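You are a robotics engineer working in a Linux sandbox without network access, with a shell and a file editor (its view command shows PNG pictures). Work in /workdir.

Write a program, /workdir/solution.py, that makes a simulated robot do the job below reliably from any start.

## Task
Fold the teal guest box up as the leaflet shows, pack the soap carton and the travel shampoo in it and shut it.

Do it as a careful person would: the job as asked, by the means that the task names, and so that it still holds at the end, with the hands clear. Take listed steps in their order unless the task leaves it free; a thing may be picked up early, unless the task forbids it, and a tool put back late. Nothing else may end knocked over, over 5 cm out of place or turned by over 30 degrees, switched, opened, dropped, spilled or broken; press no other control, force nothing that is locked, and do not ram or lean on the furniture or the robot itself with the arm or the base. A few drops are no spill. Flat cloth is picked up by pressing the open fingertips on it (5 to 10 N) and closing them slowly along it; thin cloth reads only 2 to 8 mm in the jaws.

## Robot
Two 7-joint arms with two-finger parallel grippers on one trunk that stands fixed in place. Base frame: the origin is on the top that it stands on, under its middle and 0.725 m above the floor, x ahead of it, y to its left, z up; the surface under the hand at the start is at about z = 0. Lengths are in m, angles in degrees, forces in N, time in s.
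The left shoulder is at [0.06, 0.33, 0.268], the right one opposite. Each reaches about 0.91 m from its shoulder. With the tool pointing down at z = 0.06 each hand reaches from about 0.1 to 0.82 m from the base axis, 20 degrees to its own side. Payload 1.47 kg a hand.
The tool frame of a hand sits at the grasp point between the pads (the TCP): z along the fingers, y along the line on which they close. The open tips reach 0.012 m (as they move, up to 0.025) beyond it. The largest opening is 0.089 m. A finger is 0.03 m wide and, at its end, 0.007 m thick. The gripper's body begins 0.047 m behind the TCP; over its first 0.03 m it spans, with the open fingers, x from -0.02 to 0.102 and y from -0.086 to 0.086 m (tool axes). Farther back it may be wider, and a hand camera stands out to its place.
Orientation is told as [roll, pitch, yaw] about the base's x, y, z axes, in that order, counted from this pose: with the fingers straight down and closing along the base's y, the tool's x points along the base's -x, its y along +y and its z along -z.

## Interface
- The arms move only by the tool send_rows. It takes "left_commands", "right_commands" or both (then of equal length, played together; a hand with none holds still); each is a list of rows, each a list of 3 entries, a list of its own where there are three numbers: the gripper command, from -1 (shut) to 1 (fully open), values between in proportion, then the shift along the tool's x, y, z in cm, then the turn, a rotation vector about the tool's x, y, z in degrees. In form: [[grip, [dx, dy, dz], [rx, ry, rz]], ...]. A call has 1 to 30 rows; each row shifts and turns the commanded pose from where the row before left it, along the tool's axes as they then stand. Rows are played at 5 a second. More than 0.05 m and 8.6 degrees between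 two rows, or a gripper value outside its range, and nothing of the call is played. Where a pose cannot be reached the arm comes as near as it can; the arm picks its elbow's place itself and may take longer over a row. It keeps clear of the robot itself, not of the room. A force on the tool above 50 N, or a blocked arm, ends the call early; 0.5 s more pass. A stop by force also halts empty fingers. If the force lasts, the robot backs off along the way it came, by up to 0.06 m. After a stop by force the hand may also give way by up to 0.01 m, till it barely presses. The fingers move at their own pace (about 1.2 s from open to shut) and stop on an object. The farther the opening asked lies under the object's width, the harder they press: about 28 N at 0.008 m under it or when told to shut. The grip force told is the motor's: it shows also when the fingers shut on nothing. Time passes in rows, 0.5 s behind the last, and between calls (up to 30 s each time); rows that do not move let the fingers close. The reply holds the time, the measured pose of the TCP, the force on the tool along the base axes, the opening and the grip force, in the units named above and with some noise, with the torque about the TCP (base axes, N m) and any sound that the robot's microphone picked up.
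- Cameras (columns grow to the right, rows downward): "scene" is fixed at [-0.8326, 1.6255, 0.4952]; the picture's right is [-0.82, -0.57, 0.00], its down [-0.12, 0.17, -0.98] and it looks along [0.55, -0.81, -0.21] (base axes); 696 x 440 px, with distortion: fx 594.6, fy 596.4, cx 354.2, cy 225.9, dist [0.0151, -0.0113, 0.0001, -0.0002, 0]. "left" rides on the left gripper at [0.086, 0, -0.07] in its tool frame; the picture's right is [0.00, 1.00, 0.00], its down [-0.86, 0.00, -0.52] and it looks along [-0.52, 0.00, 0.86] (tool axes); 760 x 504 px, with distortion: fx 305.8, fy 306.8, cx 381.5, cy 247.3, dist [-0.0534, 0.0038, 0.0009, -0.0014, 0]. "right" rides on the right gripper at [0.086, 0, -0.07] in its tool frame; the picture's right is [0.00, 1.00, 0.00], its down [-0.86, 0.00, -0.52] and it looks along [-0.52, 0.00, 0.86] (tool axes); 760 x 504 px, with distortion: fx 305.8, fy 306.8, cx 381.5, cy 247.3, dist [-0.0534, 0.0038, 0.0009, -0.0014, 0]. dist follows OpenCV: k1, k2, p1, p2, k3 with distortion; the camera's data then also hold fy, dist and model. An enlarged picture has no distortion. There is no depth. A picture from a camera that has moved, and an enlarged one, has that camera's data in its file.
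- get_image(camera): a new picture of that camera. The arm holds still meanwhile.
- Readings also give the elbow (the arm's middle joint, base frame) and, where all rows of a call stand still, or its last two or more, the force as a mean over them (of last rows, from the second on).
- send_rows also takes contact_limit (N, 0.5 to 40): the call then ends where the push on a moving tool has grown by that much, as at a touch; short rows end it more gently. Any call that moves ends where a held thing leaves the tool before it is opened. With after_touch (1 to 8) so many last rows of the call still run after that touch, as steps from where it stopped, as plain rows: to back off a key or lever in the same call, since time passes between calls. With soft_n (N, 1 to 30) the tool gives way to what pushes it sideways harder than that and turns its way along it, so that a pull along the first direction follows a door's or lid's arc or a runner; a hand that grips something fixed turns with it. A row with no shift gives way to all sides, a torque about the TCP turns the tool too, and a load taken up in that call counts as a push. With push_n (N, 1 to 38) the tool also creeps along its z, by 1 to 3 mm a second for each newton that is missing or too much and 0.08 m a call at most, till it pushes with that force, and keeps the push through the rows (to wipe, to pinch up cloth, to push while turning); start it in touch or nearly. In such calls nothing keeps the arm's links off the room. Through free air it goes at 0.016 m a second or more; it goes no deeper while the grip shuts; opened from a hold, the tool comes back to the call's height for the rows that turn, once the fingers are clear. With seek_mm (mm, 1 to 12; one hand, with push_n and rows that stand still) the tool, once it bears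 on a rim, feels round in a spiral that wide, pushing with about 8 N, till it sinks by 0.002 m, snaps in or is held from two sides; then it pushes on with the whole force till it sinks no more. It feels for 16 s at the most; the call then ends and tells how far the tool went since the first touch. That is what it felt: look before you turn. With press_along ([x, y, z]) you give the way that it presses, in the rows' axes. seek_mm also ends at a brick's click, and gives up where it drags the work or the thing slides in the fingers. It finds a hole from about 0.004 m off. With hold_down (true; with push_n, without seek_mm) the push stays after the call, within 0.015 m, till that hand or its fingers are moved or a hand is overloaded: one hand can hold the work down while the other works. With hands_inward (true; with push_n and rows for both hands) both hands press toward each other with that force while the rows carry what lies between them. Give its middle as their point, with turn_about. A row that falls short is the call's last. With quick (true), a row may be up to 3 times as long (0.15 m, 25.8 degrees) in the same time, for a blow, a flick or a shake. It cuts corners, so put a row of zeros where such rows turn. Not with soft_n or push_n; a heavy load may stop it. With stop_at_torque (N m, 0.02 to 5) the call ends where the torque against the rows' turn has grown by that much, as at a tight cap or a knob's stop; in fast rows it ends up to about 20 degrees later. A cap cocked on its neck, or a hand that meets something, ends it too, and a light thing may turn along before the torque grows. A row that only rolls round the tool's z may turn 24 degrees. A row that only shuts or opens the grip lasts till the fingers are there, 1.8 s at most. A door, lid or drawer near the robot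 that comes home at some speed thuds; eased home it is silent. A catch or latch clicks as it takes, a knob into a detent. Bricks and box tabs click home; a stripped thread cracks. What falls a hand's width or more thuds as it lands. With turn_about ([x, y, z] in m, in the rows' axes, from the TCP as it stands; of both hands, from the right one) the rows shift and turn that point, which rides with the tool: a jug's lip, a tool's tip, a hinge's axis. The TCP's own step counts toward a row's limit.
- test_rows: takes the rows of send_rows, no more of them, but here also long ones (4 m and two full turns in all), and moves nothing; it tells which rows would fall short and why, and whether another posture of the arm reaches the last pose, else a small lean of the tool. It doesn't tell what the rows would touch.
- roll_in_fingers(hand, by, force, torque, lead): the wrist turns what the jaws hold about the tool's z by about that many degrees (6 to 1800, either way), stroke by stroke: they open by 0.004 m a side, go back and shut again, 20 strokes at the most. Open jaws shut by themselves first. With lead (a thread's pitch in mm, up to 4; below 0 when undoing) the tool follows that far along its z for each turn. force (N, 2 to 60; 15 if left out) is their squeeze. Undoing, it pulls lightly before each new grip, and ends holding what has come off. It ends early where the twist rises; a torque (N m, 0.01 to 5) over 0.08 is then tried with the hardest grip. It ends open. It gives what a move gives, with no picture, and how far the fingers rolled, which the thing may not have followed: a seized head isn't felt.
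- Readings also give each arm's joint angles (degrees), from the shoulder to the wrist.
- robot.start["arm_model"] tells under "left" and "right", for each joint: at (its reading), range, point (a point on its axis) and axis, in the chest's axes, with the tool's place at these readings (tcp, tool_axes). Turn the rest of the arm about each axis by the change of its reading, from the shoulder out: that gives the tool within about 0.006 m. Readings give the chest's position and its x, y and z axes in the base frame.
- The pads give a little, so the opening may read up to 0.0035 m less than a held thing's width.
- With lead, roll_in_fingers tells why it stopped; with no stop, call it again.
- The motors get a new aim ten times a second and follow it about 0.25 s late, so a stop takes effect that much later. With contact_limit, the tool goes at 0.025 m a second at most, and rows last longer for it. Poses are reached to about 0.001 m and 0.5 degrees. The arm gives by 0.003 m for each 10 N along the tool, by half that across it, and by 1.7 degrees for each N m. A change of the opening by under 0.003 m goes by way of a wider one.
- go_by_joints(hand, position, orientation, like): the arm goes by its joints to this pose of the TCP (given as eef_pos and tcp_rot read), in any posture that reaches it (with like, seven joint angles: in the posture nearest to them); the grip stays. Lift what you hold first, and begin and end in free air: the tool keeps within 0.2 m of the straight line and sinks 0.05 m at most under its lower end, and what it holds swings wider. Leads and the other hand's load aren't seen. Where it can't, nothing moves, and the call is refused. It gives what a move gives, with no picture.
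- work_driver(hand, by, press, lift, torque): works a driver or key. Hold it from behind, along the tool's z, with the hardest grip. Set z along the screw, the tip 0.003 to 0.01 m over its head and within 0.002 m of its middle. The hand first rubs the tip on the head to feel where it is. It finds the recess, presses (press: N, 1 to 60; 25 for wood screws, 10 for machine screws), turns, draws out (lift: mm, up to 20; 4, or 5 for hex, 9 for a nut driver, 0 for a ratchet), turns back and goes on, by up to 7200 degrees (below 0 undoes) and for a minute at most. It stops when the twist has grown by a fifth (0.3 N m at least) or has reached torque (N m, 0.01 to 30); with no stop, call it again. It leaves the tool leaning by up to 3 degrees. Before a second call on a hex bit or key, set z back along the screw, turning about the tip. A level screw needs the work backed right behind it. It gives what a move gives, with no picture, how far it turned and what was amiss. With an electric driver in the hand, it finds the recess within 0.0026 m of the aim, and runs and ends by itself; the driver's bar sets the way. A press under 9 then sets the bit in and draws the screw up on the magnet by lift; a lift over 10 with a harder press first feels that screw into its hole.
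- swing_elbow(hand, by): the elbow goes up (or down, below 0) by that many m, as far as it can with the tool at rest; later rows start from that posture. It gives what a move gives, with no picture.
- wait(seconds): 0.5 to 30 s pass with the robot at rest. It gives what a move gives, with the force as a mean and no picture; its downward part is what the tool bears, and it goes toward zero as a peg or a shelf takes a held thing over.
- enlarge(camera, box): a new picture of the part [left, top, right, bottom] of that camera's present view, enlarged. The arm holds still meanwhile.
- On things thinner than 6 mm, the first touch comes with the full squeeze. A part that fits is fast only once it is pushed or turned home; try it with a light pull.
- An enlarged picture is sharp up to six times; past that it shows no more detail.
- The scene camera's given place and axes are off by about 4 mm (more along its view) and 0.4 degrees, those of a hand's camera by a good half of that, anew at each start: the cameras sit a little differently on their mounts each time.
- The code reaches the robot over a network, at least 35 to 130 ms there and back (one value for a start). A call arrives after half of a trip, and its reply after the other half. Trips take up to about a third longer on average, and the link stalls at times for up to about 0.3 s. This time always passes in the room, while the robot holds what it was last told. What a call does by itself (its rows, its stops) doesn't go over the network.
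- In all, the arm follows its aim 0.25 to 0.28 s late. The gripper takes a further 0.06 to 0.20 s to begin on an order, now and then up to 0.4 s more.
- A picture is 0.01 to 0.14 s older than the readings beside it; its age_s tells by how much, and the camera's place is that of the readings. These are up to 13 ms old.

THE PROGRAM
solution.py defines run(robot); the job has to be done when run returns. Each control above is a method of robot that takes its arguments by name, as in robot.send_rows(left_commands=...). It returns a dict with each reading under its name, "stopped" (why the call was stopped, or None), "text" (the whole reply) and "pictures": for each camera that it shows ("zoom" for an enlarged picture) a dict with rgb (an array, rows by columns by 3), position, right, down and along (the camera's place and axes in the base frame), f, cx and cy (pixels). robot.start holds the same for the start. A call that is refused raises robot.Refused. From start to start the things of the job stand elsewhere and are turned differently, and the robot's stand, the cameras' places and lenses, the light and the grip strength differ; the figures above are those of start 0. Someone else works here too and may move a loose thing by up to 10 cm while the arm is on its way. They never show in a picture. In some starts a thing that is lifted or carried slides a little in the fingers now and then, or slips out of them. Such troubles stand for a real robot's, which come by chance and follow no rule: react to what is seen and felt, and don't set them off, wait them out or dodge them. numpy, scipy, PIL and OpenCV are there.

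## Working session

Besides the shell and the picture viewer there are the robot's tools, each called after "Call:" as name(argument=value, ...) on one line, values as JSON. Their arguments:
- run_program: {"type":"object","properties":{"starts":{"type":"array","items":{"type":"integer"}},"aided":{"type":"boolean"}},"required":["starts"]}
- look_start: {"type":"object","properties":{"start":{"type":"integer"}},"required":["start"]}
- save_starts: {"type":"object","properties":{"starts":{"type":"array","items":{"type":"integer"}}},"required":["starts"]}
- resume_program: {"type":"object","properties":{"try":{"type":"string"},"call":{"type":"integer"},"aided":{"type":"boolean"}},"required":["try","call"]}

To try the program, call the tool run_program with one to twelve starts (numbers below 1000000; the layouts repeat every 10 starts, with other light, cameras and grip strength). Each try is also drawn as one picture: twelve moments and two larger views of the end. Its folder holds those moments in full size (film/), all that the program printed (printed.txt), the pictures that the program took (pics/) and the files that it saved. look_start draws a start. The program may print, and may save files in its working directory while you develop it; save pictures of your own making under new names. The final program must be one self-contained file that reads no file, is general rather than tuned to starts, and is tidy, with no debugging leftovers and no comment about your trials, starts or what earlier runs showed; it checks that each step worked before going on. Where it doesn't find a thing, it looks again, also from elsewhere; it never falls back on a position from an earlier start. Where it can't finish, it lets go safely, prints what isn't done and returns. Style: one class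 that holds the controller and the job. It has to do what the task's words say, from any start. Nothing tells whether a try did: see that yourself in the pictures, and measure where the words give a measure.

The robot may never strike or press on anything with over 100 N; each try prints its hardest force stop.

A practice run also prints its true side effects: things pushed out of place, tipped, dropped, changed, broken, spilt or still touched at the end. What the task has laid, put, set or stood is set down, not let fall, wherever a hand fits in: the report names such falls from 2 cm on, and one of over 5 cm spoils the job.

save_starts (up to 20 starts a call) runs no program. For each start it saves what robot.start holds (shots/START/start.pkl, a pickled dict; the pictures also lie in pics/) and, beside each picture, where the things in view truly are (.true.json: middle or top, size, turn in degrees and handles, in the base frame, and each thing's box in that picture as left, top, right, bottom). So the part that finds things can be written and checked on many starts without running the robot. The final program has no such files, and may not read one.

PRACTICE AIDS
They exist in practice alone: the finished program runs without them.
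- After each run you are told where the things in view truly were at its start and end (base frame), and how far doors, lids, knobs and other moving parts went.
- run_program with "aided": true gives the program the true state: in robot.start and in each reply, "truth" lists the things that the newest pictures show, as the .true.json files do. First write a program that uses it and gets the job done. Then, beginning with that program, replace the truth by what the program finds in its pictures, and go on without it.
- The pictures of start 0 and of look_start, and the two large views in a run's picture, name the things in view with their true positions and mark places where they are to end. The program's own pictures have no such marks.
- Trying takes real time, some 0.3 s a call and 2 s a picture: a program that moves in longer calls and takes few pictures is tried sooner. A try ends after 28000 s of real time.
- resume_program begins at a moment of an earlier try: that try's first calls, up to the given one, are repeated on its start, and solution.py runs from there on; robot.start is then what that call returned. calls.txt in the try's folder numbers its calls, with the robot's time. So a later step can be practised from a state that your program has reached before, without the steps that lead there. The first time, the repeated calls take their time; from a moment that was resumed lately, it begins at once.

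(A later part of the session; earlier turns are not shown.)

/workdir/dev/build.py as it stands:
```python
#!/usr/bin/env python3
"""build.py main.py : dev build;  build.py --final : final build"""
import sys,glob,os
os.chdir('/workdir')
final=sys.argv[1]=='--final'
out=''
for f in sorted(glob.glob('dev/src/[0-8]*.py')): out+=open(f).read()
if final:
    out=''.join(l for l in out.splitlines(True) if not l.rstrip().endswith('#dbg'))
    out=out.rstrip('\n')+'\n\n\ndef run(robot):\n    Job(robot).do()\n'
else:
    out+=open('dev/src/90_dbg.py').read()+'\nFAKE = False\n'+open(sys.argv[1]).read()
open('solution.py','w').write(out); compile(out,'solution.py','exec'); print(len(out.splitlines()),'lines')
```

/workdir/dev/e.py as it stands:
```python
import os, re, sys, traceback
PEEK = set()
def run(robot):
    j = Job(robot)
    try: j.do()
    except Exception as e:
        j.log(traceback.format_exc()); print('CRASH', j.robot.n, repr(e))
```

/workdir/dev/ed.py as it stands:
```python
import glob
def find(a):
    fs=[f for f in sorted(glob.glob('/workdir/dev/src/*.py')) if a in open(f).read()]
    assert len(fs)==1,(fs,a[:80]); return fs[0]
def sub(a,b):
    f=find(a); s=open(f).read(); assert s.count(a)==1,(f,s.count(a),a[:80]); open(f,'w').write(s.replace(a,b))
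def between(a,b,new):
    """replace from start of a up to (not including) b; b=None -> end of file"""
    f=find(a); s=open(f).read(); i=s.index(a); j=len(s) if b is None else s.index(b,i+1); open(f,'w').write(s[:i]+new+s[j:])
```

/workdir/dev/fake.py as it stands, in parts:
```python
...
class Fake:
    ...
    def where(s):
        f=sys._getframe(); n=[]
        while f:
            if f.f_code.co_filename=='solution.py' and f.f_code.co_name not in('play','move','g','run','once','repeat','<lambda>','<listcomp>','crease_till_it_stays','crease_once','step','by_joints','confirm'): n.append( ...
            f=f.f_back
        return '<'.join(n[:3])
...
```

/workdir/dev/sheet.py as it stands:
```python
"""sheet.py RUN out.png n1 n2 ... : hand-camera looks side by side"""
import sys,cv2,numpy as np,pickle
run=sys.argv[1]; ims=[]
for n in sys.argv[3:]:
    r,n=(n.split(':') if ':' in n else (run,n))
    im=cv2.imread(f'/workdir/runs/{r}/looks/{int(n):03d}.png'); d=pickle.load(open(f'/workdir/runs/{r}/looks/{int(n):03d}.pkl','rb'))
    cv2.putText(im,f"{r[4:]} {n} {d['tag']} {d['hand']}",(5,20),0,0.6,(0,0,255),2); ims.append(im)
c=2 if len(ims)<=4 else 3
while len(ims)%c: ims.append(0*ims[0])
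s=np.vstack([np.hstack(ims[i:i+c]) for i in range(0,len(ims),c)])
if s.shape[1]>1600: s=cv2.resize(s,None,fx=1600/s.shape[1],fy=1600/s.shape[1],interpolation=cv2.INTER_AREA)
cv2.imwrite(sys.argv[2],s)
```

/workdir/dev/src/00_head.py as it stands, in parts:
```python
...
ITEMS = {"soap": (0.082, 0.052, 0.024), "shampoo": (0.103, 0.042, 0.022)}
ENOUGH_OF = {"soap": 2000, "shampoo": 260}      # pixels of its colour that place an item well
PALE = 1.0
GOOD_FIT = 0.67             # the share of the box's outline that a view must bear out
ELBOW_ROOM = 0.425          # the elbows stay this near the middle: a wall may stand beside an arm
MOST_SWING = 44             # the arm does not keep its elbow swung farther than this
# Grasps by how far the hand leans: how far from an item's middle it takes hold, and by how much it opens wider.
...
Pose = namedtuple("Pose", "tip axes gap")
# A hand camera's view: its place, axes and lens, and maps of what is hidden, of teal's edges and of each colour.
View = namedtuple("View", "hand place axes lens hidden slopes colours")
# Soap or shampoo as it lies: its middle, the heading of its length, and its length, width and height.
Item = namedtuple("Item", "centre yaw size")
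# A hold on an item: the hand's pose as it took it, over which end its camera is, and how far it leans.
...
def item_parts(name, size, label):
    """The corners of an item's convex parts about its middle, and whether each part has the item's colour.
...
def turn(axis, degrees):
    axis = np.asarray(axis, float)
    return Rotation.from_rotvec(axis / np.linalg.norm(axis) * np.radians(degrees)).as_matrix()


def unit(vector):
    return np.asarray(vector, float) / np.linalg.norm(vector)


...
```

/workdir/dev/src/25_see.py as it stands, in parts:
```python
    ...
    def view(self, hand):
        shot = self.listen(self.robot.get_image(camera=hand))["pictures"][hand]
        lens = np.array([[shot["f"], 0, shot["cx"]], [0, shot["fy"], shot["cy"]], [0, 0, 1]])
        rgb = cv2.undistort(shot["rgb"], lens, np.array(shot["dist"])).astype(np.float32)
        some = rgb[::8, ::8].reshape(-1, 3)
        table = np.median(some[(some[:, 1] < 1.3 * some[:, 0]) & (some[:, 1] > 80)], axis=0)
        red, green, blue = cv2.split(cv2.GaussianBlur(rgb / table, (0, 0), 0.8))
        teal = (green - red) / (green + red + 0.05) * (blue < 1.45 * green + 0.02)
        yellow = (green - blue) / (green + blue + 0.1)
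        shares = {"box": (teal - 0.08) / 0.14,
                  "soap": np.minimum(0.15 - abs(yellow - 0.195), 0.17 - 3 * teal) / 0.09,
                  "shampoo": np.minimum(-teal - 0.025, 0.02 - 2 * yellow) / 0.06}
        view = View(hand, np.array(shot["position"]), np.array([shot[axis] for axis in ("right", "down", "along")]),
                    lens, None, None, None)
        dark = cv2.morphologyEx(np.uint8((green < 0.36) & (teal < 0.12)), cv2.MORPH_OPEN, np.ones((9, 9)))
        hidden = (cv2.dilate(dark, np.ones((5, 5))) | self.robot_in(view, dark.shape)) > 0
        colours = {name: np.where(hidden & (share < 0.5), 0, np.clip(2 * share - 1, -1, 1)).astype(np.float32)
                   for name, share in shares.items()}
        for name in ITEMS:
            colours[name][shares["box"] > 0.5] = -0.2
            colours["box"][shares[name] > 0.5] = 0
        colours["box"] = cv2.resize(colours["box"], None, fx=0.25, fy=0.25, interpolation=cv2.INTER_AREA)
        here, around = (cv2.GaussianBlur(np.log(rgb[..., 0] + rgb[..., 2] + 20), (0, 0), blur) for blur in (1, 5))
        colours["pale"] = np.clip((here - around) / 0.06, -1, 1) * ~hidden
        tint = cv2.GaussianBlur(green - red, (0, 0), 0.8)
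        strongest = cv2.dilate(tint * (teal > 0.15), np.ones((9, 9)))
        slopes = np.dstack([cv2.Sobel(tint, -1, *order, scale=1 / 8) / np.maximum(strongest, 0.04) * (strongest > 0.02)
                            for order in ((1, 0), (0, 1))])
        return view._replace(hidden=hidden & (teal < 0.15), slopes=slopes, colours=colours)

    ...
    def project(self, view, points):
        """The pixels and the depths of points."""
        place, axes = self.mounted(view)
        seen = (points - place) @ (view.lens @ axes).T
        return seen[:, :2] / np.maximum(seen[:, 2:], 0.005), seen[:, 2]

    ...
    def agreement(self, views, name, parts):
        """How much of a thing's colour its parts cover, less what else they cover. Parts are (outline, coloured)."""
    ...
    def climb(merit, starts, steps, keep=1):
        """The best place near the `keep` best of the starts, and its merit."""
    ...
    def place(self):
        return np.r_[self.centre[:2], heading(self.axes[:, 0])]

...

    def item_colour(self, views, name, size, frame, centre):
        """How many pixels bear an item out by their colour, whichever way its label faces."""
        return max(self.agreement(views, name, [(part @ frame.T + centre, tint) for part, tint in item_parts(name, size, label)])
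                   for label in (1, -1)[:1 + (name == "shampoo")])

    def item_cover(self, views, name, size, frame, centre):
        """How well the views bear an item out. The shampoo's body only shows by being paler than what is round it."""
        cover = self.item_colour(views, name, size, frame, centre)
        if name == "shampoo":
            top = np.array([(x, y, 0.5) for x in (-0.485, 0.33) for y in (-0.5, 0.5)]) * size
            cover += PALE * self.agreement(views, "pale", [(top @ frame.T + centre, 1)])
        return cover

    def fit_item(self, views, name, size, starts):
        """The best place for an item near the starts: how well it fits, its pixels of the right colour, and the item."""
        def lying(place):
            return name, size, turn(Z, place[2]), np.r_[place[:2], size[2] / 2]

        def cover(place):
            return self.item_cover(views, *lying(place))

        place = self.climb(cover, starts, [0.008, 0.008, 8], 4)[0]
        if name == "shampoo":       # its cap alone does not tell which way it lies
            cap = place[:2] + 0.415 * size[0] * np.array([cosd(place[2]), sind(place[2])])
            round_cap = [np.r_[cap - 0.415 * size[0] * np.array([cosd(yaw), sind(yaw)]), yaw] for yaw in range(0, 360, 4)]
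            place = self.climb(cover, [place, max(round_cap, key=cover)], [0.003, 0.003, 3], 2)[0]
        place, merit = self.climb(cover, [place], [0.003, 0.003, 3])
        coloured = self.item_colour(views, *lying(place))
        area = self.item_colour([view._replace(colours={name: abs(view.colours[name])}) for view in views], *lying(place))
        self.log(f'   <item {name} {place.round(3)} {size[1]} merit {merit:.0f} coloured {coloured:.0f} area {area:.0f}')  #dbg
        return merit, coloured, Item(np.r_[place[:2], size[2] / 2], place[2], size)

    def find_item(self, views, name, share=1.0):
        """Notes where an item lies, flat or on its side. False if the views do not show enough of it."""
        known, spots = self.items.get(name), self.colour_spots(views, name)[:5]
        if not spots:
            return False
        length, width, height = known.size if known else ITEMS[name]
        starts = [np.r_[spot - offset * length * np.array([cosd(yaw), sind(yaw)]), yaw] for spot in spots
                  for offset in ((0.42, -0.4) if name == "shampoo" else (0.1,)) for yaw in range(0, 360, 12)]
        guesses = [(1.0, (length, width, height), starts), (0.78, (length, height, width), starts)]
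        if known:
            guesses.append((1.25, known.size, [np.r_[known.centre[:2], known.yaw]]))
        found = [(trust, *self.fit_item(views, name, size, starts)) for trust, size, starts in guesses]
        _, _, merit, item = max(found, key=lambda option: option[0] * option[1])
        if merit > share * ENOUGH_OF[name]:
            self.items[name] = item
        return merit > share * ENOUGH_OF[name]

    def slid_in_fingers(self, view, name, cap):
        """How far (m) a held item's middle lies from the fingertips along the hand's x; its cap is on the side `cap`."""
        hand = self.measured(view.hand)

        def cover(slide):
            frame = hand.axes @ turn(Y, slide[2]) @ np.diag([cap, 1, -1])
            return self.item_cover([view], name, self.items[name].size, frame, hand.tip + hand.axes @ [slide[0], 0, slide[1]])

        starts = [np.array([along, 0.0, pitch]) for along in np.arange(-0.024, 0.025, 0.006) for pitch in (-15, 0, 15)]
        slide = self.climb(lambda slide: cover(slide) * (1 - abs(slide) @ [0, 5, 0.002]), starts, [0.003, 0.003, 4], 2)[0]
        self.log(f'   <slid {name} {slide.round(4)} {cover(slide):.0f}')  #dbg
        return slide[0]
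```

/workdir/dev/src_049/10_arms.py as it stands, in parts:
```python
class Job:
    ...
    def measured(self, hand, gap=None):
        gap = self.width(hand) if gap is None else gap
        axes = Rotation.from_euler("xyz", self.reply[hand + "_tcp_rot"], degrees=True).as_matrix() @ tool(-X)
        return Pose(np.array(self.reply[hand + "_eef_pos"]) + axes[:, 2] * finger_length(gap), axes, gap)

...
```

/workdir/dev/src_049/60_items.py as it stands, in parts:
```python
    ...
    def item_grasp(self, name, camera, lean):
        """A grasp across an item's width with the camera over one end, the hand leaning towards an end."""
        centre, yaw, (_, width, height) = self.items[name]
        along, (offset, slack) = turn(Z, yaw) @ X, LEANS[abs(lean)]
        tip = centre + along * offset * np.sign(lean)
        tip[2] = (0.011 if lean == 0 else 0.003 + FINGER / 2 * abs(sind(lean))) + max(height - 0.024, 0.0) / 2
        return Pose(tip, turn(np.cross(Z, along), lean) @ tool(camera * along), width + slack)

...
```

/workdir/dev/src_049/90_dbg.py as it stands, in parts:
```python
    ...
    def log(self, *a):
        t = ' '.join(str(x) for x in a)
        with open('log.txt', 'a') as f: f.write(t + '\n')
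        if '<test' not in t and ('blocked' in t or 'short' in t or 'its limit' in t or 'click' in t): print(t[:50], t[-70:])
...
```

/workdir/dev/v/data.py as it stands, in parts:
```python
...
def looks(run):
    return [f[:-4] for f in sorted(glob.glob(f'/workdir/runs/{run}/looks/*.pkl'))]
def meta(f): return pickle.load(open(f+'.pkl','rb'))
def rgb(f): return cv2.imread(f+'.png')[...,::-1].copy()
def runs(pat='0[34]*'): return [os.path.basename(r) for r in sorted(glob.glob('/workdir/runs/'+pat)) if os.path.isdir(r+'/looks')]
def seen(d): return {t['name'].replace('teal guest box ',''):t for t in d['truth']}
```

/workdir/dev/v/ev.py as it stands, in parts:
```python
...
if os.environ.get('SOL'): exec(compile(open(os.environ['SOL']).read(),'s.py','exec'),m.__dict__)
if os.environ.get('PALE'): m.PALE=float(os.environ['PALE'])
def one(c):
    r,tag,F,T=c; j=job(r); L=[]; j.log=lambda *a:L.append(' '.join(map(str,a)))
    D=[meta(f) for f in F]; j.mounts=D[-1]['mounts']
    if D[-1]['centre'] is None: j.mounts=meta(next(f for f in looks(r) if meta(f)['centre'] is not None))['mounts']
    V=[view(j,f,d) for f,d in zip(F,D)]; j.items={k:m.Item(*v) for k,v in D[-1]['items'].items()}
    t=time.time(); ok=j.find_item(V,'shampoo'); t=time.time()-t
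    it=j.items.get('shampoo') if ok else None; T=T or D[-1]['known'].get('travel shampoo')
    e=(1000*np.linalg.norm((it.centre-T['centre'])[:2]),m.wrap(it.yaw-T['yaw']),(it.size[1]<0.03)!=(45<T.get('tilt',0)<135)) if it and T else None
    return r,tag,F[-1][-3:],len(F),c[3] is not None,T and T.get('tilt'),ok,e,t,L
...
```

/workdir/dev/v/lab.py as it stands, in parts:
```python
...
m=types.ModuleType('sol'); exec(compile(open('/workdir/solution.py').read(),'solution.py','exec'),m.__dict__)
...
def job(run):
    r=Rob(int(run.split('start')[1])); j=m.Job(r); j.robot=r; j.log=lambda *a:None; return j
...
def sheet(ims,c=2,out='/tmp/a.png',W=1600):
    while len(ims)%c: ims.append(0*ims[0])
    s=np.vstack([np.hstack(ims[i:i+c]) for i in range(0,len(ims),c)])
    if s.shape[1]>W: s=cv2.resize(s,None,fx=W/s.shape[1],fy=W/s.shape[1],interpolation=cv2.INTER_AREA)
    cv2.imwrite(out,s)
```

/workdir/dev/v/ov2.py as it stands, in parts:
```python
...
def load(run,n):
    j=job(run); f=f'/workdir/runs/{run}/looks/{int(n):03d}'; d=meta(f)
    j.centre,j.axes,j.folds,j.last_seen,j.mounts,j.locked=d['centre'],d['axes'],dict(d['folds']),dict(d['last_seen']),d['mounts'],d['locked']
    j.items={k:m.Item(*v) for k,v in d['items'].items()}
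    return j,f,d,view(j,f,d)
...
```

```bash
cd /workdir/dev/v; cat > show.py <<'EOF'
import pickle,sys
A=pickle.load(open(sys.argv[1],'rb')); B={x[:3]:x for x in pickle.load(open('/tmp/o_old.pkl','rb'))}
for x in A:
    b=B[x[:3]]
    if x[6]!=b[6] or x[7] and (x[7][0]>6 or abs(x[7][1])>6):
        print(*x[:7],x[7] and [round(float(v)) for v in x[7]],'old',b[6],b[7] and [round(float(v)) for v in b[7]])
        for l in x[9]: print('    ',l[17:])
        print('     old',b[9][0][17:] if b[9] else '')
EOF
python3 show.py /tmp/o_new.pkl; cd /workdir; python3 dev/sheet.py 048_start505 /tmp/a.png 19 30 044_start304:90 046_start404:231 049_start604:159 048_start508:376
```

```text
043_start203 survey 011 4 True 0 False None old True [2, 1, 0]
     [  0.17   -0.506 203.285] 0.042 merit 1083 coloured 242 area 451
     [  0.223  -0.451 230.385] 0.022 merit 350 coloured -0 area 172
     old [  0.168  -0.51  203.427] 0.042 merit 367 area 404
043_start209 survey 021 7 True 0 False None old True [1, 0, 0]
     [  0.01    0.609 128.007] 0.042 merit 990 coloured 246 area 597
     [  0.063   0.538 116.354] 0.022 merit 402 coloured 7 area 480
     old [  0.008   0.611 127.252] 0.042 merit 374 area 506
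044_start301 survey 341 7 True 0 False None old True [2, 1, 0]
     [  0.103   0.65  138.661] 0.042 merit 932 coloured 92 area 849
     [  0.062   0.718 144.13 ] 0.022 merit 509 coloured -7 area 241
     [  0.103   0.65  138.974] 0.042 merit 923 coloured 92 area 851
     old [  0.056   0.72  110.573] 0.042 merit 320 area 358
044_start304 check 090 1 True 0 False None old True [4, 3, 0]
     [ -0.022  -0.144 303.625] 0.042 merit 3877 coloured 76 area 3342
     [-0.038 -0.222 39.712] 0.022 merit 1509 coloured 947 area 13769
     [  0.077  -0.201 175.261] 0.042 merit 1525 coloured 1033 area 1065
     old [  0.081  -0.201 175.565] 0.042 merit 1057 area 1061
044_start307 survey 318 4 True 0 True [7, -2, 0] old True [3, 0, 0]
     [  0.246   0.408 154.259] 0.042 merit 1431 coloured 432 area 716
     [  0.259   0.399 153.748] 0.022 merit 473 coloured 40 area 481
     [  0.247   0.408 154.312] 0.042 merit 1428 coloured 429 area 713
     old [  0.245   0.412 155.406] 0.042 merit 632 area 665
044_start309 survey 014 5 True 0 False None old True [1, 1, 0]
     [  0.009   0.611 128.641] 0.042 merit 1033 coloured 246 area 402
     [ -0.049   0.649 158.081] 0.022 merit 296 coloured -22 area 180
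     old [  0.007   0.612 127.715] 0.042 merit 299 area 365
046_start404 check 231 1 True 0 False None old True [3, 1, 0]
     [ -0.024  -0.144 305.518] 0.042 merit 3647 coloured 17 area 3411
     [-0.036 -0.224 41.842] 0.022 merit 1398 coloured 888 area 11560
     [  0.075  -0.203 172.225] 0.042 merit 1419 coloured 913 area 1017
     old [  0.081  -0.204 171.207] 0.042 merit 996 area 1001
048_start501 survey 015 5 True 0 False None old True [1, 0, 0]
     [  0.104   0.669 110.564] 0.042 merit 696 coloured 248 area 375
     [  0.166   0.609 146.279] 0.022 merit 386 coloured 9 area 533
     old [  0.102   0.67  111.602] 0.042 merit 291 area 350
048_start501 survey 016 6 True 0 False None old True [1, 0, 0]
     [  0.104   0.669 110.564] 0.042 merit 696 coloured 248 area 375
     [  0.166   0.609 146.279] 0.022 merit 386 coloured 9 area 533
     old [  0.102   0.67  111.602] 0.042 merit 291 area 350
048_start505 check 019 1 True 0 True [88, -15, 0] old True [2, 0, 0]
     [ 0.107  0.086 79.783] 0.042 merit 2504 coloured 401 area 6197
     [ 0.119  0.074 80.751] 0.022 merit 2048 coloured 0 area 346
     [ 0.109  0.171 94.41 ] 0.042 merit 1652 coloured 1177 area 1225
     old [ 0.108  0.171 95.679] 0.042 merit 1184 area 1233
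048_start505 relea 030 1 True 0 True [91, 177, 0] old True [1, 0, 0]
     [ 0.295  0.414 86.629] 0.042 merit 2396 coloured 1004 area 1130
     [ 0.288  0.398 85.793] 0.022 merit 1867 coloured 0 area 0
     [  0.292   0.358 -96.96 ] 0.042 merit 1914 coloured -314 area 4270
     old [  0.29    0.322 270.441] 0.042 merit 1634 area 1904
048_start506 survey 011 4 True 0 False None old True [2, 3, 0]
     [  0.067  -0.528 125.213] 0.042 merit 791 coloured 241 area 298
     [  0.063  -0.44  251.787] 0.022 merit 363 coloured 54 area 234
     old [  0.066  -0.529 127.545] 0.042 merit 264 area 292
049_start604 check 046 1 True 180 True [8, 12, 0] old True [69, -102, 0]
     [  0.213  -0.228 169.766] 0.042 merit 2579 coloured 803 area 2098
     [  0.136  -0.194 335.272] 0.022 merit 1354 coloured 795 area 2098
     [  0.213  -0.223 178.78 ] 0.042 merit 2262 coloured 765 area 2457
     old [ 0.152 -0.264 68.729] 0.042 merit 821 area 1162
049_start604 check 113 1 True 180 True [6, 3, 0] old True [74, -98, 0]
     [  0.211  -0.225 171.31 ] 0.042 merit 2173 coloured 596 area 960
     [ 0.16  -0.245 73.236] 0.022 merit 753 coloured 697 area 882
     [  0.21   -0.228 170.161] 0.042 merit 2154 coloured 664 area 963
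     old [ 0.152 -0.276 80.016] 0.042 merit 729 area 808
049_start604 check 159 1 True 180 False None old True [80, -61, 0]
     [  0.22   -0.116 241.038] 0.042 merit 4509 coloured 0 area 143999
     [  0.221  -0.13  231.144] 0.022 merit 3580 coloured 0 area 75189
     [  0.192  -0.255 157.682] 0.042 merit 783 coloured 634 area 708
     old [  0.171  -0.097 161.039] 0.042 merit 487 area 572
049_start615 check 017 1 True 0 True [87, -15, 0] old True [1, 0, 0]
     [ 0.107  0.086 79.868] 0.042 merit 2207 coloured 316 area 5891
     [ 0.116  0.082 99.981] 0.022 merit 1031 coloured 0 area 585
     [ 0.109  0.174 95.429] 0.042 merit 1397 coloured 936 area 1086
     old [ 0.109  0.174 94.528] 0.042 merit 940 area 1091
```

View /tmp/a.png

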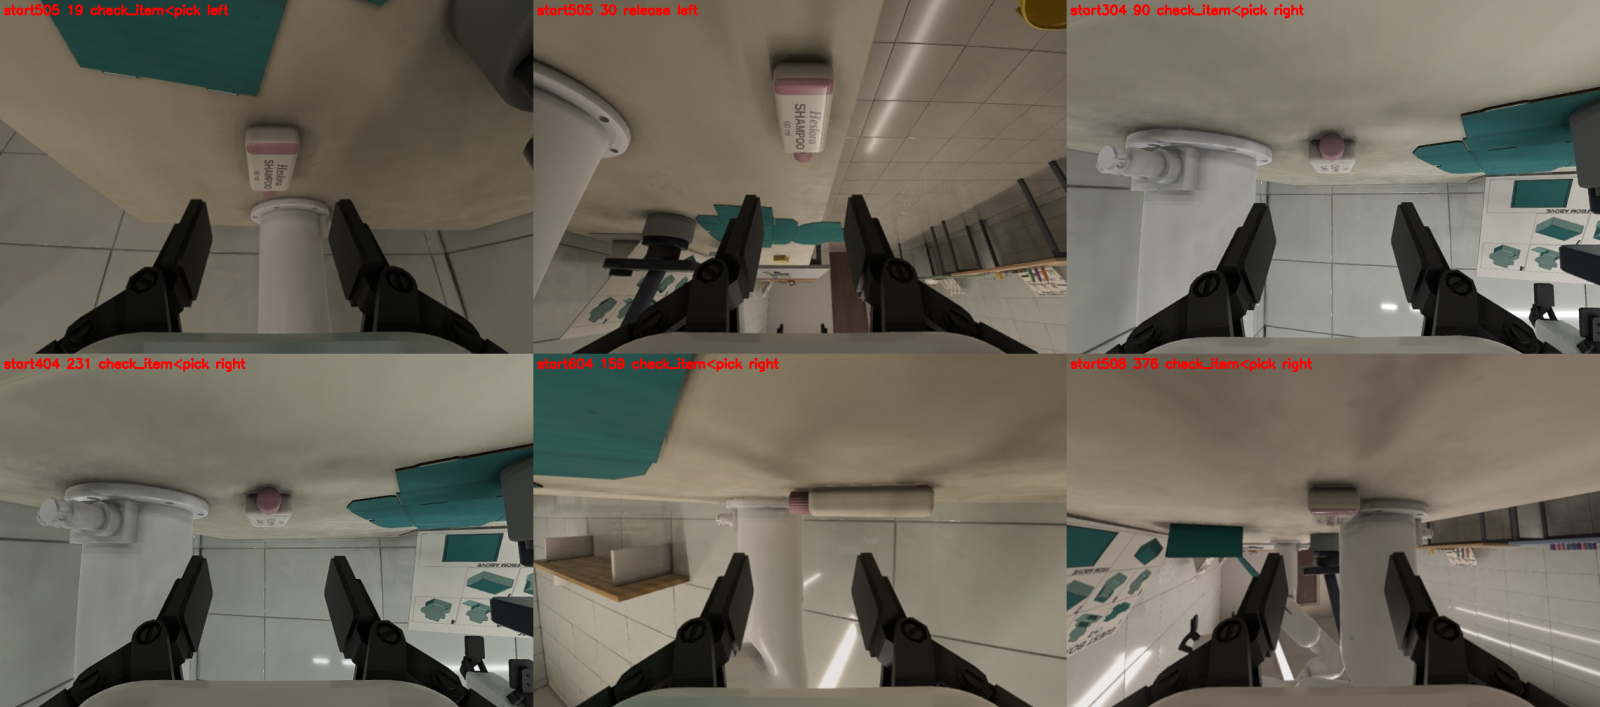

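```bash
cd /workdir/dev; python3 - <<'EOF'
from ed import *
sub('''        here, around = (cv2.GaussianBlur(np.log(rgb[..., 0] + rgb[..., 2] + 20), (0, 0), blur) for blur in (1, 5))
        colours["pale"] = np.clip((here - around) / 0.06, -1, 1) * ~hidden
''','''        light = np.where(hidden, np.nan, cv2.GaussianBlur(np.log(rgb[..., 0] + rgb[..., 2] + 20), (0, 0), 1.0))
''')
sub('''                    lens, None, None, None)''','''                    lens, None, None, None, None)''')
sub('''slopes=slopes, colours=colours)''','''slopes=slopes, colours=colours, light=light)''')
sub('''# A hand camera's view: its place, axes and lens, and maps of what is hidden, of teal's edges and of each colour.
View = namedtuple("View", "hand place axes lens hidden slopes colours")''','''# A hand camera's view: its place, axes and lens, and maps of what is hidden, teal's edges, each colour and brightness.
View = namedtuple("View", "hand place axes lens hidden slopes colours light")''')
between('''    def item_cover(self, views''','''    def fit_item(self''','''    def paleness(self, views, size, frame, centre):
        """How clearly (-1 to 1) the top of the shampoo's body is paler than what lies round it."""
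        edge = [(x, side / 2, 0, side) for x in np.linspace(-0.45, 0.29, 8) for side in (-1, 1)]
        edge = np.array(edge + [(-0.485, y, -1, 0) for y in (-0.3, -0.1, 0.1, 0.3)])
        points = np.c_[edge[:, :2], np.full(len(edge), 0.5)] * size @ frame.T + centre
        outward = RING * edge[:, 2:] @ frame[:, :2].T
        pixels = [np.float32([self.project(view, points + side * outward)[0] for side in (-1, 1)]) for view in views]
        inside, outside = np.hstack([cv2.remap(view.light, spots, None, cv2.INTER_LINEAR, borderValue=np.nan)
                                     for view, spots in zip(views, pixels)])
        steps = np.clip((inside - outside) / STEP, -1, 1)
        return np.nansum(steps) / max(np.isfinite(steps).sum(), len(edge))

    def item_cover(self, views, name, size, frame, centre):
        """How well the views bear an item out: its colour, and for the shampoo the outline of its plain body as well."""
        coloured = self.item_colour(views, name, size, frame, centre)
        return coloured * (1 + PALE * self.paleness(views, size, frame, centre)) if name == "shampoo" and coloured > 0 else coloured

''')
sub('''        return merit, coloured, Item(''','''        return merit * (coloured > 0.4 * area), Item(''')
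sub('''        _, _, merit, item = max(''','''        _, merit, item = max(''')
sub('''how well it fits, its pixels of the right colour, and the item."""''','''how well the views bear it out, and the item."""''')
sub('PALE = 1.0\n','PALE = 1.0\nRING = 0.003\nSTEP = 0.15\n')
sub('"shampoo": 260}','"shampoo": 400}')
EOF
cd ..; python3 dev/build.py dev/e.py; cd dev/v; sed -i "s/^if os.environ.get('PALE'): m.PALE=float(os.environ\['PALE'\])/for k in ('PALE','RING','STEP'):\n    if os.environ.get(k): setattr(m,k,float(os.environ[k]))/" ev.py; time python3 ev.py /tmp/o_new.pkl; python3 show.py /tmp/o_new.pkl
```

```text
2062 lines
survey 196 found 144 pos med/90/max [ 1.8  3.3 55. ] yaw [ 0.7  1.5 84. ] side wrong 4.0 time 1.19
check 112 found 111 pos med/90/max [ 1.6  2.7 87.5] yaw [  0.4   1.  171.2] side wrong 0.0 time 0.53
relea 88 found 88 pos med/90/max [1.7 2.5 3.2] yaw [0.3 0.6 1. ] side wrong 0.0 time 0.53
048_start508 check 376 1 True 0 False None
049_start604 survey 039 4 True 180 True [ 55. -84.   1.]
049_start604 survey 059 4 True 180 True [ 54.3 -83.    1. ]
049_start604 survey 081 4 True 180 True [ 54.4 -83.3   1. ]
049_start604 survey 104 4 True 180 True [ 54.3 -83.1   1. ]
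049_start604 check 159 1 True 180 True [ 87.5 171.2   0. ]
044_start319 survey 016 5 True 0 False None old True [1, 0, 0]
     [  0.035   0.53  107.751] 0.042 merit 133 coloured 127 area 560
     [ -0.045   0.689 120.   ] 0.022 merit 0 coloured 0 area 270
     old [  0.006   0.611 127.283] 0.042 merit 335 area 400
048_start501 survey 015 5 True 0 False None old True [1, 0, 0]
     [  0.102   0.67  111.038] 0.042 merit 391 coloured 288 area 347
     [ 0.06   0.677 54.009] 0.022 merit 8 coloured 8 area 510
     old [  0.102   0.67  111.602] 0.042 merit 291 area 350
048_start501 survey 016 6 True 0 False None old True [1, 0, 0]
     [  0.102   0.67  111.038] 0.042 merit 391 coloured 288 area 347
     [ 0.06   0.677 54.009] 0.022 merit 8 coloured 8 area 510
     old [  0.102   0.67  111.602] 0.042 merit 291 area 350
049_start604 survey 039 4 True 180 True [55, -84, 1] old True [70, -107, 0]
     [  0.212  -0.23  169.124] 0.042 merit 1814 coloured 973 area 2753
     [ 0.166 -0.263 82.993] 0.022 merit 700 coloured 601 area 1473
     [  0.086  -0.185 191.624] 0.042 merit -523 coloured -523 area 1940
     old [ 0.146 -0.257 59.853] 0.042 merit 734 area 1293
049_start604 survey 059 4 True 180 True [54, -83, 1] old True [69, -103, 0]
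     [  0.212  -0.23  169.125] 0.042 merit 1860 coloured 998 area 2844
     [ 0.165 -0.262 84.041] 0.022 merit 750 coloured 643 area 1475
     [  0.211  -0.23  169.07 ] 0.042 merit 1846 coloured 992 area 2807
     old [ 0.144 -0.258 61.172] 0.042 merit 757 area 1311
049_start604 survey 081 4 True 180 True [54, -83, 1] old True [69, -106, 0]
     [  0.209  -0.23  169.079] 0.042 merit 1825 coloured 971 area 2814
     [ 0.163 -0.264 83.713] 0.022 merit 712 coloured 611 area 1471
     [  0.21   -0.23  169.088] 0.042 merit 1812 coloured 967 area 2810
     old [ 0.145 -0.26  64.571] 0.042 merit 729 area 1302
049_start604 survey 104 4 True 180 True [54, -83, 1] old True [68, -103, 0]
     [  0.208  -0.231 169.85 ] 0.042 merit 1842 coloured 975 area 2764
     [ 0.161 -0.264 83.931] 0.022 merit 727 coloured 638 area 1466
     [  0.207  -0.231 169.519] 0.042 merit 1839 coloured 972 area 2799
     old [ 0.142 -0.26  63.25 ] 0.042 merit 746 area 1297
049_start604 survey 128 4 True 180 False None old True [68, -101, 0]
     [  0.207  -0.232 169.67 ] 0.042 merit 1817 coloured 973 area 2760
     [ 0.164 -0.265 88.55 ] 0.022 merit 670 coloured 568 area 1497
     [  0.206  -0.232 169.646] 0.042 merit 1819 coloured 978 area 2768
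     old [ 0.141 -0.261 62.2  ] 0.042 merit 768 area 1290
049_start604 survey 150 4 True 180 False None old True [68, -103, 0]
     [  0.205  -0.233 169.431] 0.042 merit 1833 coloured 975 area 2784
     [ 0.162 -0.267 88.868] 0.022 merit 671 coloured 583 area 1520
     [  0.204  -0.233 169.373] 0.042 merit 1831 coloured 975 area 2815
     old [ 0.14  -0.262 64.053] 0.042 merit 764 area 1285
049_start604 check 159 1 True 180 True [88, 171, 0] old True [80, -61, 0]
     [  0.198  -0.185 281.003] 0.042 merit 226 coloured 222 area 381
     [  0.229  -0.172 164.306] 0.022 merit 520 coloured 478 area 5489
     [  0.118  -0.211 338.199] 0.042 merit 722 coloured 618 area 705
     old [  0.171  -0.097 161.039] 0.042 merit 487 area 572
049_start604 survey 173 4 True 180 False None old True [68, -102, 0]
     [  0.205  -0.233 169.643] 0.042 merit 1805 coloured 961 area 2797
     [ 0.162 -0.266 89.078] 0.022 merit 664 coloured 580 area 1520
     [  0.147  -0.296 192.251] 0.042 merit 0 coloured 0 area 722
     old [ 0.14  -0.263 64.342] 0.042 merit 738 area 1304
049_start609 survey 013 5 True 0 True [2, 1, 0] old False None
     [  0.008   0.612 127.52 ] 0.042 merit 407 coloured 259 area 319
     [ -0.052   0.684 136.   ] 0.022 merit 0 coloured 0 area 147
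     old [  0.008   0.611 127.964] 0.042 merit 259 area 319
049_start609 survey 014 6 True 0 True [2, 1, 0] old False None
     [  0.008   0.612 127.52 ] 0.042 merit 407 coloured 259 area 319
     [ -0.052   0.684 136.   ] 0.022 merit 0 coloured 0 area 147
     old [  0.008   0.611 127.964] 0.042 merit 259 area 319
real	3m6.401s
user	6m3.229s
sys	0m3.981s
```

```bash
cd /workdir/dev; python3 - <<'EOF'
from ed import *
between('''    def item_colour(self, views''','''    def paleness(self''','')
between('''    def item_cover(self, views''','''        place = self.climb(cover, starts, [0.008''','''    def item_cover(self, views, name, size, label, frame, centre):
        """How well the views bear an item out: by its colour, and the shampoo by the outline of its plain body as well."""
        parts = [(outline @ frame.T + centre, tint) for outline, tint in item_parts(name, size, label)]
        coloured = self.agreement(views, name, parts)
        return coloured * (1 + self.paleness(views, size, frame, centre)) if name == "shampoo" and coloured > 0 else coloured

    def fit_item(self, views, name, size, label, starts):
        """The best place for an item near the starts: how well the views bear it out, and the item."""
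        def cover(place, views=views):
            return self.item_cover(views, name, size, label, turn(Z, place[2]), np.r_[place[:2], size[2] / 2])

''')
between('''        coloured = self.item_colour(views, *lying''','''    def find_item(self''','''        most = cover(place, [view._replace(colours={name: abs(view.colours[name])}) for view in views])
        self.log(f'   <item {name} {place.round(3)} {size[1]} {label} merit {merit:.0f} of {most:.0f}')  #dbg
        return merit * (merit > 0.4 * most), Item(np.r_[place[:2], size[2] / 2], place[2], size, label)

''')
sub('''        """Notes where an item lies, flat or on its side. False''','''        """Notes where an item lies, on any face. False''')
sub('''        found = [(trust, *self.fit_item(views, name, size, starts)) for trust, size, starts in guesses]
''','''        found = [(trust, *self.fit_item(views, name, size, label, starts))
                 for trust, size, starts in guesses for label in ((1, -1) if name == "shampoo" else (1,))]
''')
sub('''        hand = self.measured(view.hand)

        def cover(slide):
            frame = hand.axes @ turn(Y, slide[2]) @ np.diag([cap, 1, -1])
            return self.item_cover([view], name, self.items[name].size, frame, hand.tip + hand.axes @ [slide[0], 0, slide[1]])
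''','''        hand, (_, _, size, label) = self.measured(view.hand), self.items[name]

        def cover(slide):
            frame = hand.axes @ turn(Y, slide[2]) @ np.diag([cap, -cap, -1])
            return self.item_cover([view], name, size, label, frame, hand.tip + hand.axes @ [slide[0], 0, slide[1]])
''')
sub('''# Soap or shampoo as it lies: its middle, the heading of its length, and its length, width and height.
Item = namedtuple("Item", "centre yaw size")''','''# Soap or shampoo as it lies: its middle, the heading of its length, its length, width and height, and its label's side.
Item = namedtuple("Item", "centre yaw size label")''')
sub('''centre, yaw, (_, width, height) = self.items[name]''','''centre, yaw, (_, width, height), _ = self.items[name]''')
sub('PALE = 1.0\n','')
EOF
cd ..; python3 dev/build.py dev/e.py; grep -n "Item(" dev/*.py dev/src/*.py | cut -c1-200; cd dev/v; sed -i "s/j.items={k:m.Item(\*v) for/j.items={k:m.Item(*(tuple(v)+(1,))[:len(m.Item._fields)]) for/" ev.py; time python3 ev.py /tmp/o_new.pkl; python3 show.py /tmp/o_new.pkl
```

```text
2054 lines
dev/fake.py:93:        if k not in s.items: s.items[k]=m.Item(np.array(t['centre']),t['yaw'],m.ITEMS[k])
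dev/src/25_see.py:336:        return merit * (merit > 0.4 * most), Item(np.r_[place[:2], size[2] / 2], place[2], size, label)
survey 196 found 148 pos med/90/max [1.8 3.1 4.1] yaw [0.7 1.7 3.3] side wrong 0.0 time 1.51
check 112 found 111 pos med/90/max [ 1.5  2.6 87.5] yaw [  0.4   1.  171.2] side wrong 0.0 time 0.73
relea 88 found 88 pos med/90/max [1.7 2.5 3.2] yaw [0.3 0.7 1. ] side wrong 0.0 time 0.73
044_start304 check 090 1 True 0 True [6.2 2.8 0. ]
046_start404 check 231 1 True 0 True [6.1 2.4 0. ]
048_start508 check 376 1 True 0 False None
049_start604 check 159 1 True 180 True [ 87.5 171.2   0. ]
044_start304 check 090 1 True 0 True [6, 3, 0] old True [4, 3, 0]
     [  0.079  -0.204 172.01 ] 0.042 1 merit 1466 of 1471
     [  0.08   -0.204 171.749] 0.042 -1 merit 1466 of 1468
     [  0.046  -0.208 160.003] 0.022 1 merit 839 of 1603
     [  0.046  -0.208 160.003] 0.022 -1 merit 839 of 1603
     [  0.078  -0.204 171.757] 0.042 1 merit 1468 of 1482
     [  0.08   -0.205 171.715] 0.042 -1 merit 1467 of 1469
     old [  0.081  -0.201 175.565] 0.042 merit 1057 area 1061
046_start404 check 231 1 True 0 True [6, 2, 0] old True [3, 1, 0]
     [  0.079  -0.204 171.65 ] 0.042 1 merit 1375 of 1393
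     [  0.079  -0.204 171.516] 0.042 -1 merit 1375 of 1393
     [ -0.022  -0.146 293.982] 0.022 1 merit 1098 of 1525
     [  0.05   -0.194 176.674] 0.022 -1 merit 727 of 1574
     [  0.079  -0.204 171.424] 0.042 1 merit 1378 of 1388
     [  0.079  -0.204 171.662] 0.042 -1 merit 1375 of 1393
     old [  0.081  -0.204 171.207] 0.042 merit 996 area 1001
048_start501 survey 015 5 True 0 False None old True [1, 0, 0]
     [  0.102   0.67  111.038] 0.042 1 merit 391 of 471
     [ 0.12   0.586 96.514] 0.042 -1 merit 118 of 126
     [ 0.06   0.677 54.009] 0.022 1 merit 8 of 45
     [  0.069   0.748 114.269] 0.022 -1 merit 4 of 4
     old [  0.102   0.67  111.602] 0.042 merit 291 area 350
048_start501 survey 016 6 True 0 False None old True [1, 0, 0]
     [  0.102   0.67  111.038] 0.042 1 merit 391 of 471
     [ 0.12   0.586 96.514] 0.042 -1 merit 118 of 126
     [ 0.06   0.677 54.009] 0.022 1 merit 8 of 45
     [  0.069   0.748 114.269] 0.022 -1 merit 4 of 4
     old [  0.102   0.67  111.602] 0.042 merit 291 area 350
049_start604 check 159 1 True 180 True [88, 171, 0] old True [80, -61, 0]
     [  0.204  -0.18  285.759] 0.042 1 merit 248 of 393
     [  0.184  -0.21  264.   ] 0.042 -1 merit 0 of 0
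     [  0.229  -0.172 164.306] 0.022 1 merit 520 of 757
     [ 0.167 -0.202 63.427] 0.022 -1 merit 491 of 693
     [ 0.15  -0.285 90.73 ] 0.042 1 merit 651 of 683
     [  0.118  -0.211 338.199] 0.042 -1 merit 722 of 761
     old [  0.171  -0.097 161.039] 0.042 merit 487 area 572
049_start609 survey 013 5 True 0 True [1, 1, 0] old False None
     [  0.008   0.611 128.049] 0.042 1 merit 413 of 505
     [  0.031   0.528 100.057] 0.042 -1 merit 95 of 103
     [ -0.002   0.617 128.   ] 0.022 1 merit 0 of 0
     [ -0.      0.615 136.   ] 0.022 -1 merit 0 of 0
     old [  0.008   0.611 127.964] 0.042 merit 259 area 319
049_start609 survey 014 6 True 0 True [1, 1, 0] old False None
     [  0.008   0.611 128.049] 0.042 1 merit 413 of 505
     [  0.031   0.528 100.057] 0.042 -1 merit 95 of 103
     [ -0.002   0.617 128.   ] 0.022 1 merit 0 of 0
     [ -0.      0.615 136.   ] 0.022 -1 merit 0 of 0
     old [  0.008   0.611 127.964] 0.042 merit 259 area 319
real	3m59.351s
user	7m46.272s
sys	0m4.694s
```

```bash
cd /workdir/dev; python3 - <<'EOF'
from ed import *
sub('"shampoo": 400}      # pixels of its colour that place an item well','"shampoo": 380}      # how well the views must bear an item out, in pixels of its colour')
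sub('RING = 0.003\nSTEP = 0.15\n','')
sub('RING * edge','0.003 * edge')
sub('/ STEP,','/ 0.15,')
EOF
sed -i "s/m.Item(np.array(t\['centre'\]),t\['yaw'\],m.ITEMS\[k\])/m.Item(np.array(t['centre']),t['yaw'],m.ITEMS[k],1)/" fake.py; cd ..; python3 dev/build.py dev/e.py; cat > dev/v/sl.py <<'EOF'
import sys,os; sys.path[:0]=['/workdir/dev/v']
from lab import *
from multiprocessing import Pool
def one(r):
    o=[]
    for f in looks(r):
        d=meta(f)
        if d['tag']!='put_in_box' or d.get('truth') is None: continue
        T=seen(d).get('travel shampoo'); p=m.Pose(*d['poses'][d['hand']])
        if T and np.linalg.norm(T['centre']-p.tip)<0.025:
            j=job(r); j.mounts=d['mounts']; v=view(j,f,d); cap=np.sign(p.axes[:,0]@m.turn(m.Z,T['yaw'])[:,0]); t=p.axes[:,0]@(T['centre']-p.tip); e=[]
            for label in (1,-1):
                j.items['shampoo']=m.Item(None,0,d['items']['shampoo'][2],label)
                e.append(round(1000*(j.slid_in_fingers(v,'shampoo',cap)-t),1))
            o.append((r,int(cap),round(1000*t,1),*e,T['tilt']))
    return o
O=sum(Pool(2).map(one,runs('04[34689]*')),[])
for cap in (1,-1):
    E=np.array([x[3:5] for x in O if x[1]==cap]); print(cap,len(E),E.mean(0),E.std(0),abs(E).max(0))
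for x in O:
    if abs(x[2])>3 or max(map(abs,x[3:5]))>2.5 or x[5]>10: print(x)
EOF
cd dev/v; python3 sl.py; cat > so.py <<'EOF'
import sys; sys.path[:0]=['/workdir/dev/v']
from lab import *
ims=[]; tl=[]
for r in runs('04[89]*'):
    for f in looks(r):
        d=meta(f); T=seen(d).get('soap carton') if d.get('truth') else None
        if T and T.get('tilt',0)>20: tl.append((r,f[-3:],T['tilt']))
        if T and d['tag']=='survey' and d['hand']!='scene' and len(ims)<16 and r not in [i[0] for i in ims]:
            j=job(r); j.mounts=d['mounts']; v=view(j,f,d); p,dep=j.project(v,np.array([T['centre']])); ray=m.unit(np.array(T['centre'])-v.place)
            if ray[2]<-0.78 or not(60<p[0,0]<700 and 50<p[0,1]<330): continue
            im=cv2.undistort(rgb(f),v.lens,np.array(d['cam']['dist'])); R=int(305*0.07/dep[0])
            crop=lambda x: cv2.resize(cv2.getRectSubPix(x,(2*R,2*R),tuple(map(float,p[0]))),(200,200))
            ims.append((r,np.vstack([crop(im[...,::-1].copy()),cv2.cvtColor(crop(np.uint8(127+127*v.colours['soap'])),cv2.COLOR_GRAY2BGR)])))
print(tl); sheet([i[1] for i in ims],8)
EOF
python3 so.py
```

```text
2052 lines
1 45 [-1.2 -0.9] [0.9 0.9] [2.6 2.5]
-1 4 [-0.5  5.1] [2.6 1.9] [4.8 8.1]
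('043_start207', 1, np.float64(-3.1), np.float64(-0.7), np.float64(-2.0), 0)
('046_start408', 1, np.float64(-3.4), np.float64(-0.2), np.float64(-0.6), 0)
('046_start427', 1, np.float64(-4.4), np.float64(-1.5), np.float64(-1.5), 0)
('048_start507', -1, np.float64(0.0), np.float64(1.3), np.float64(3.0), 3)
('048_start509', 1, np.float64(3.5), np.float64(-1.7), np.float64(-0.8), 1)
('049_start600', 1, np.float64(3.2), np.float64(-2.3), np.float64(-1.9), 0)
('049_start603', 1, np.float64(1.6), np.float64(-2.5), np.float64(-2.5), 90)
('049_start605', -1, np.float64(0.2), np.float64(0.0), np.float64(4.0), 0)
('049_start608', 1, np.float64(1.9), np.float64(-2.6), np.float64(-2.4), 0)
('049_start614', -1, np.float64(-0.7), np.float64(-4.8), np.float64(8.1), 0)
('049_start615', -1, np.float64(-1.1), np.float64(1.6), np.float64(5.4), 0)
[]
```

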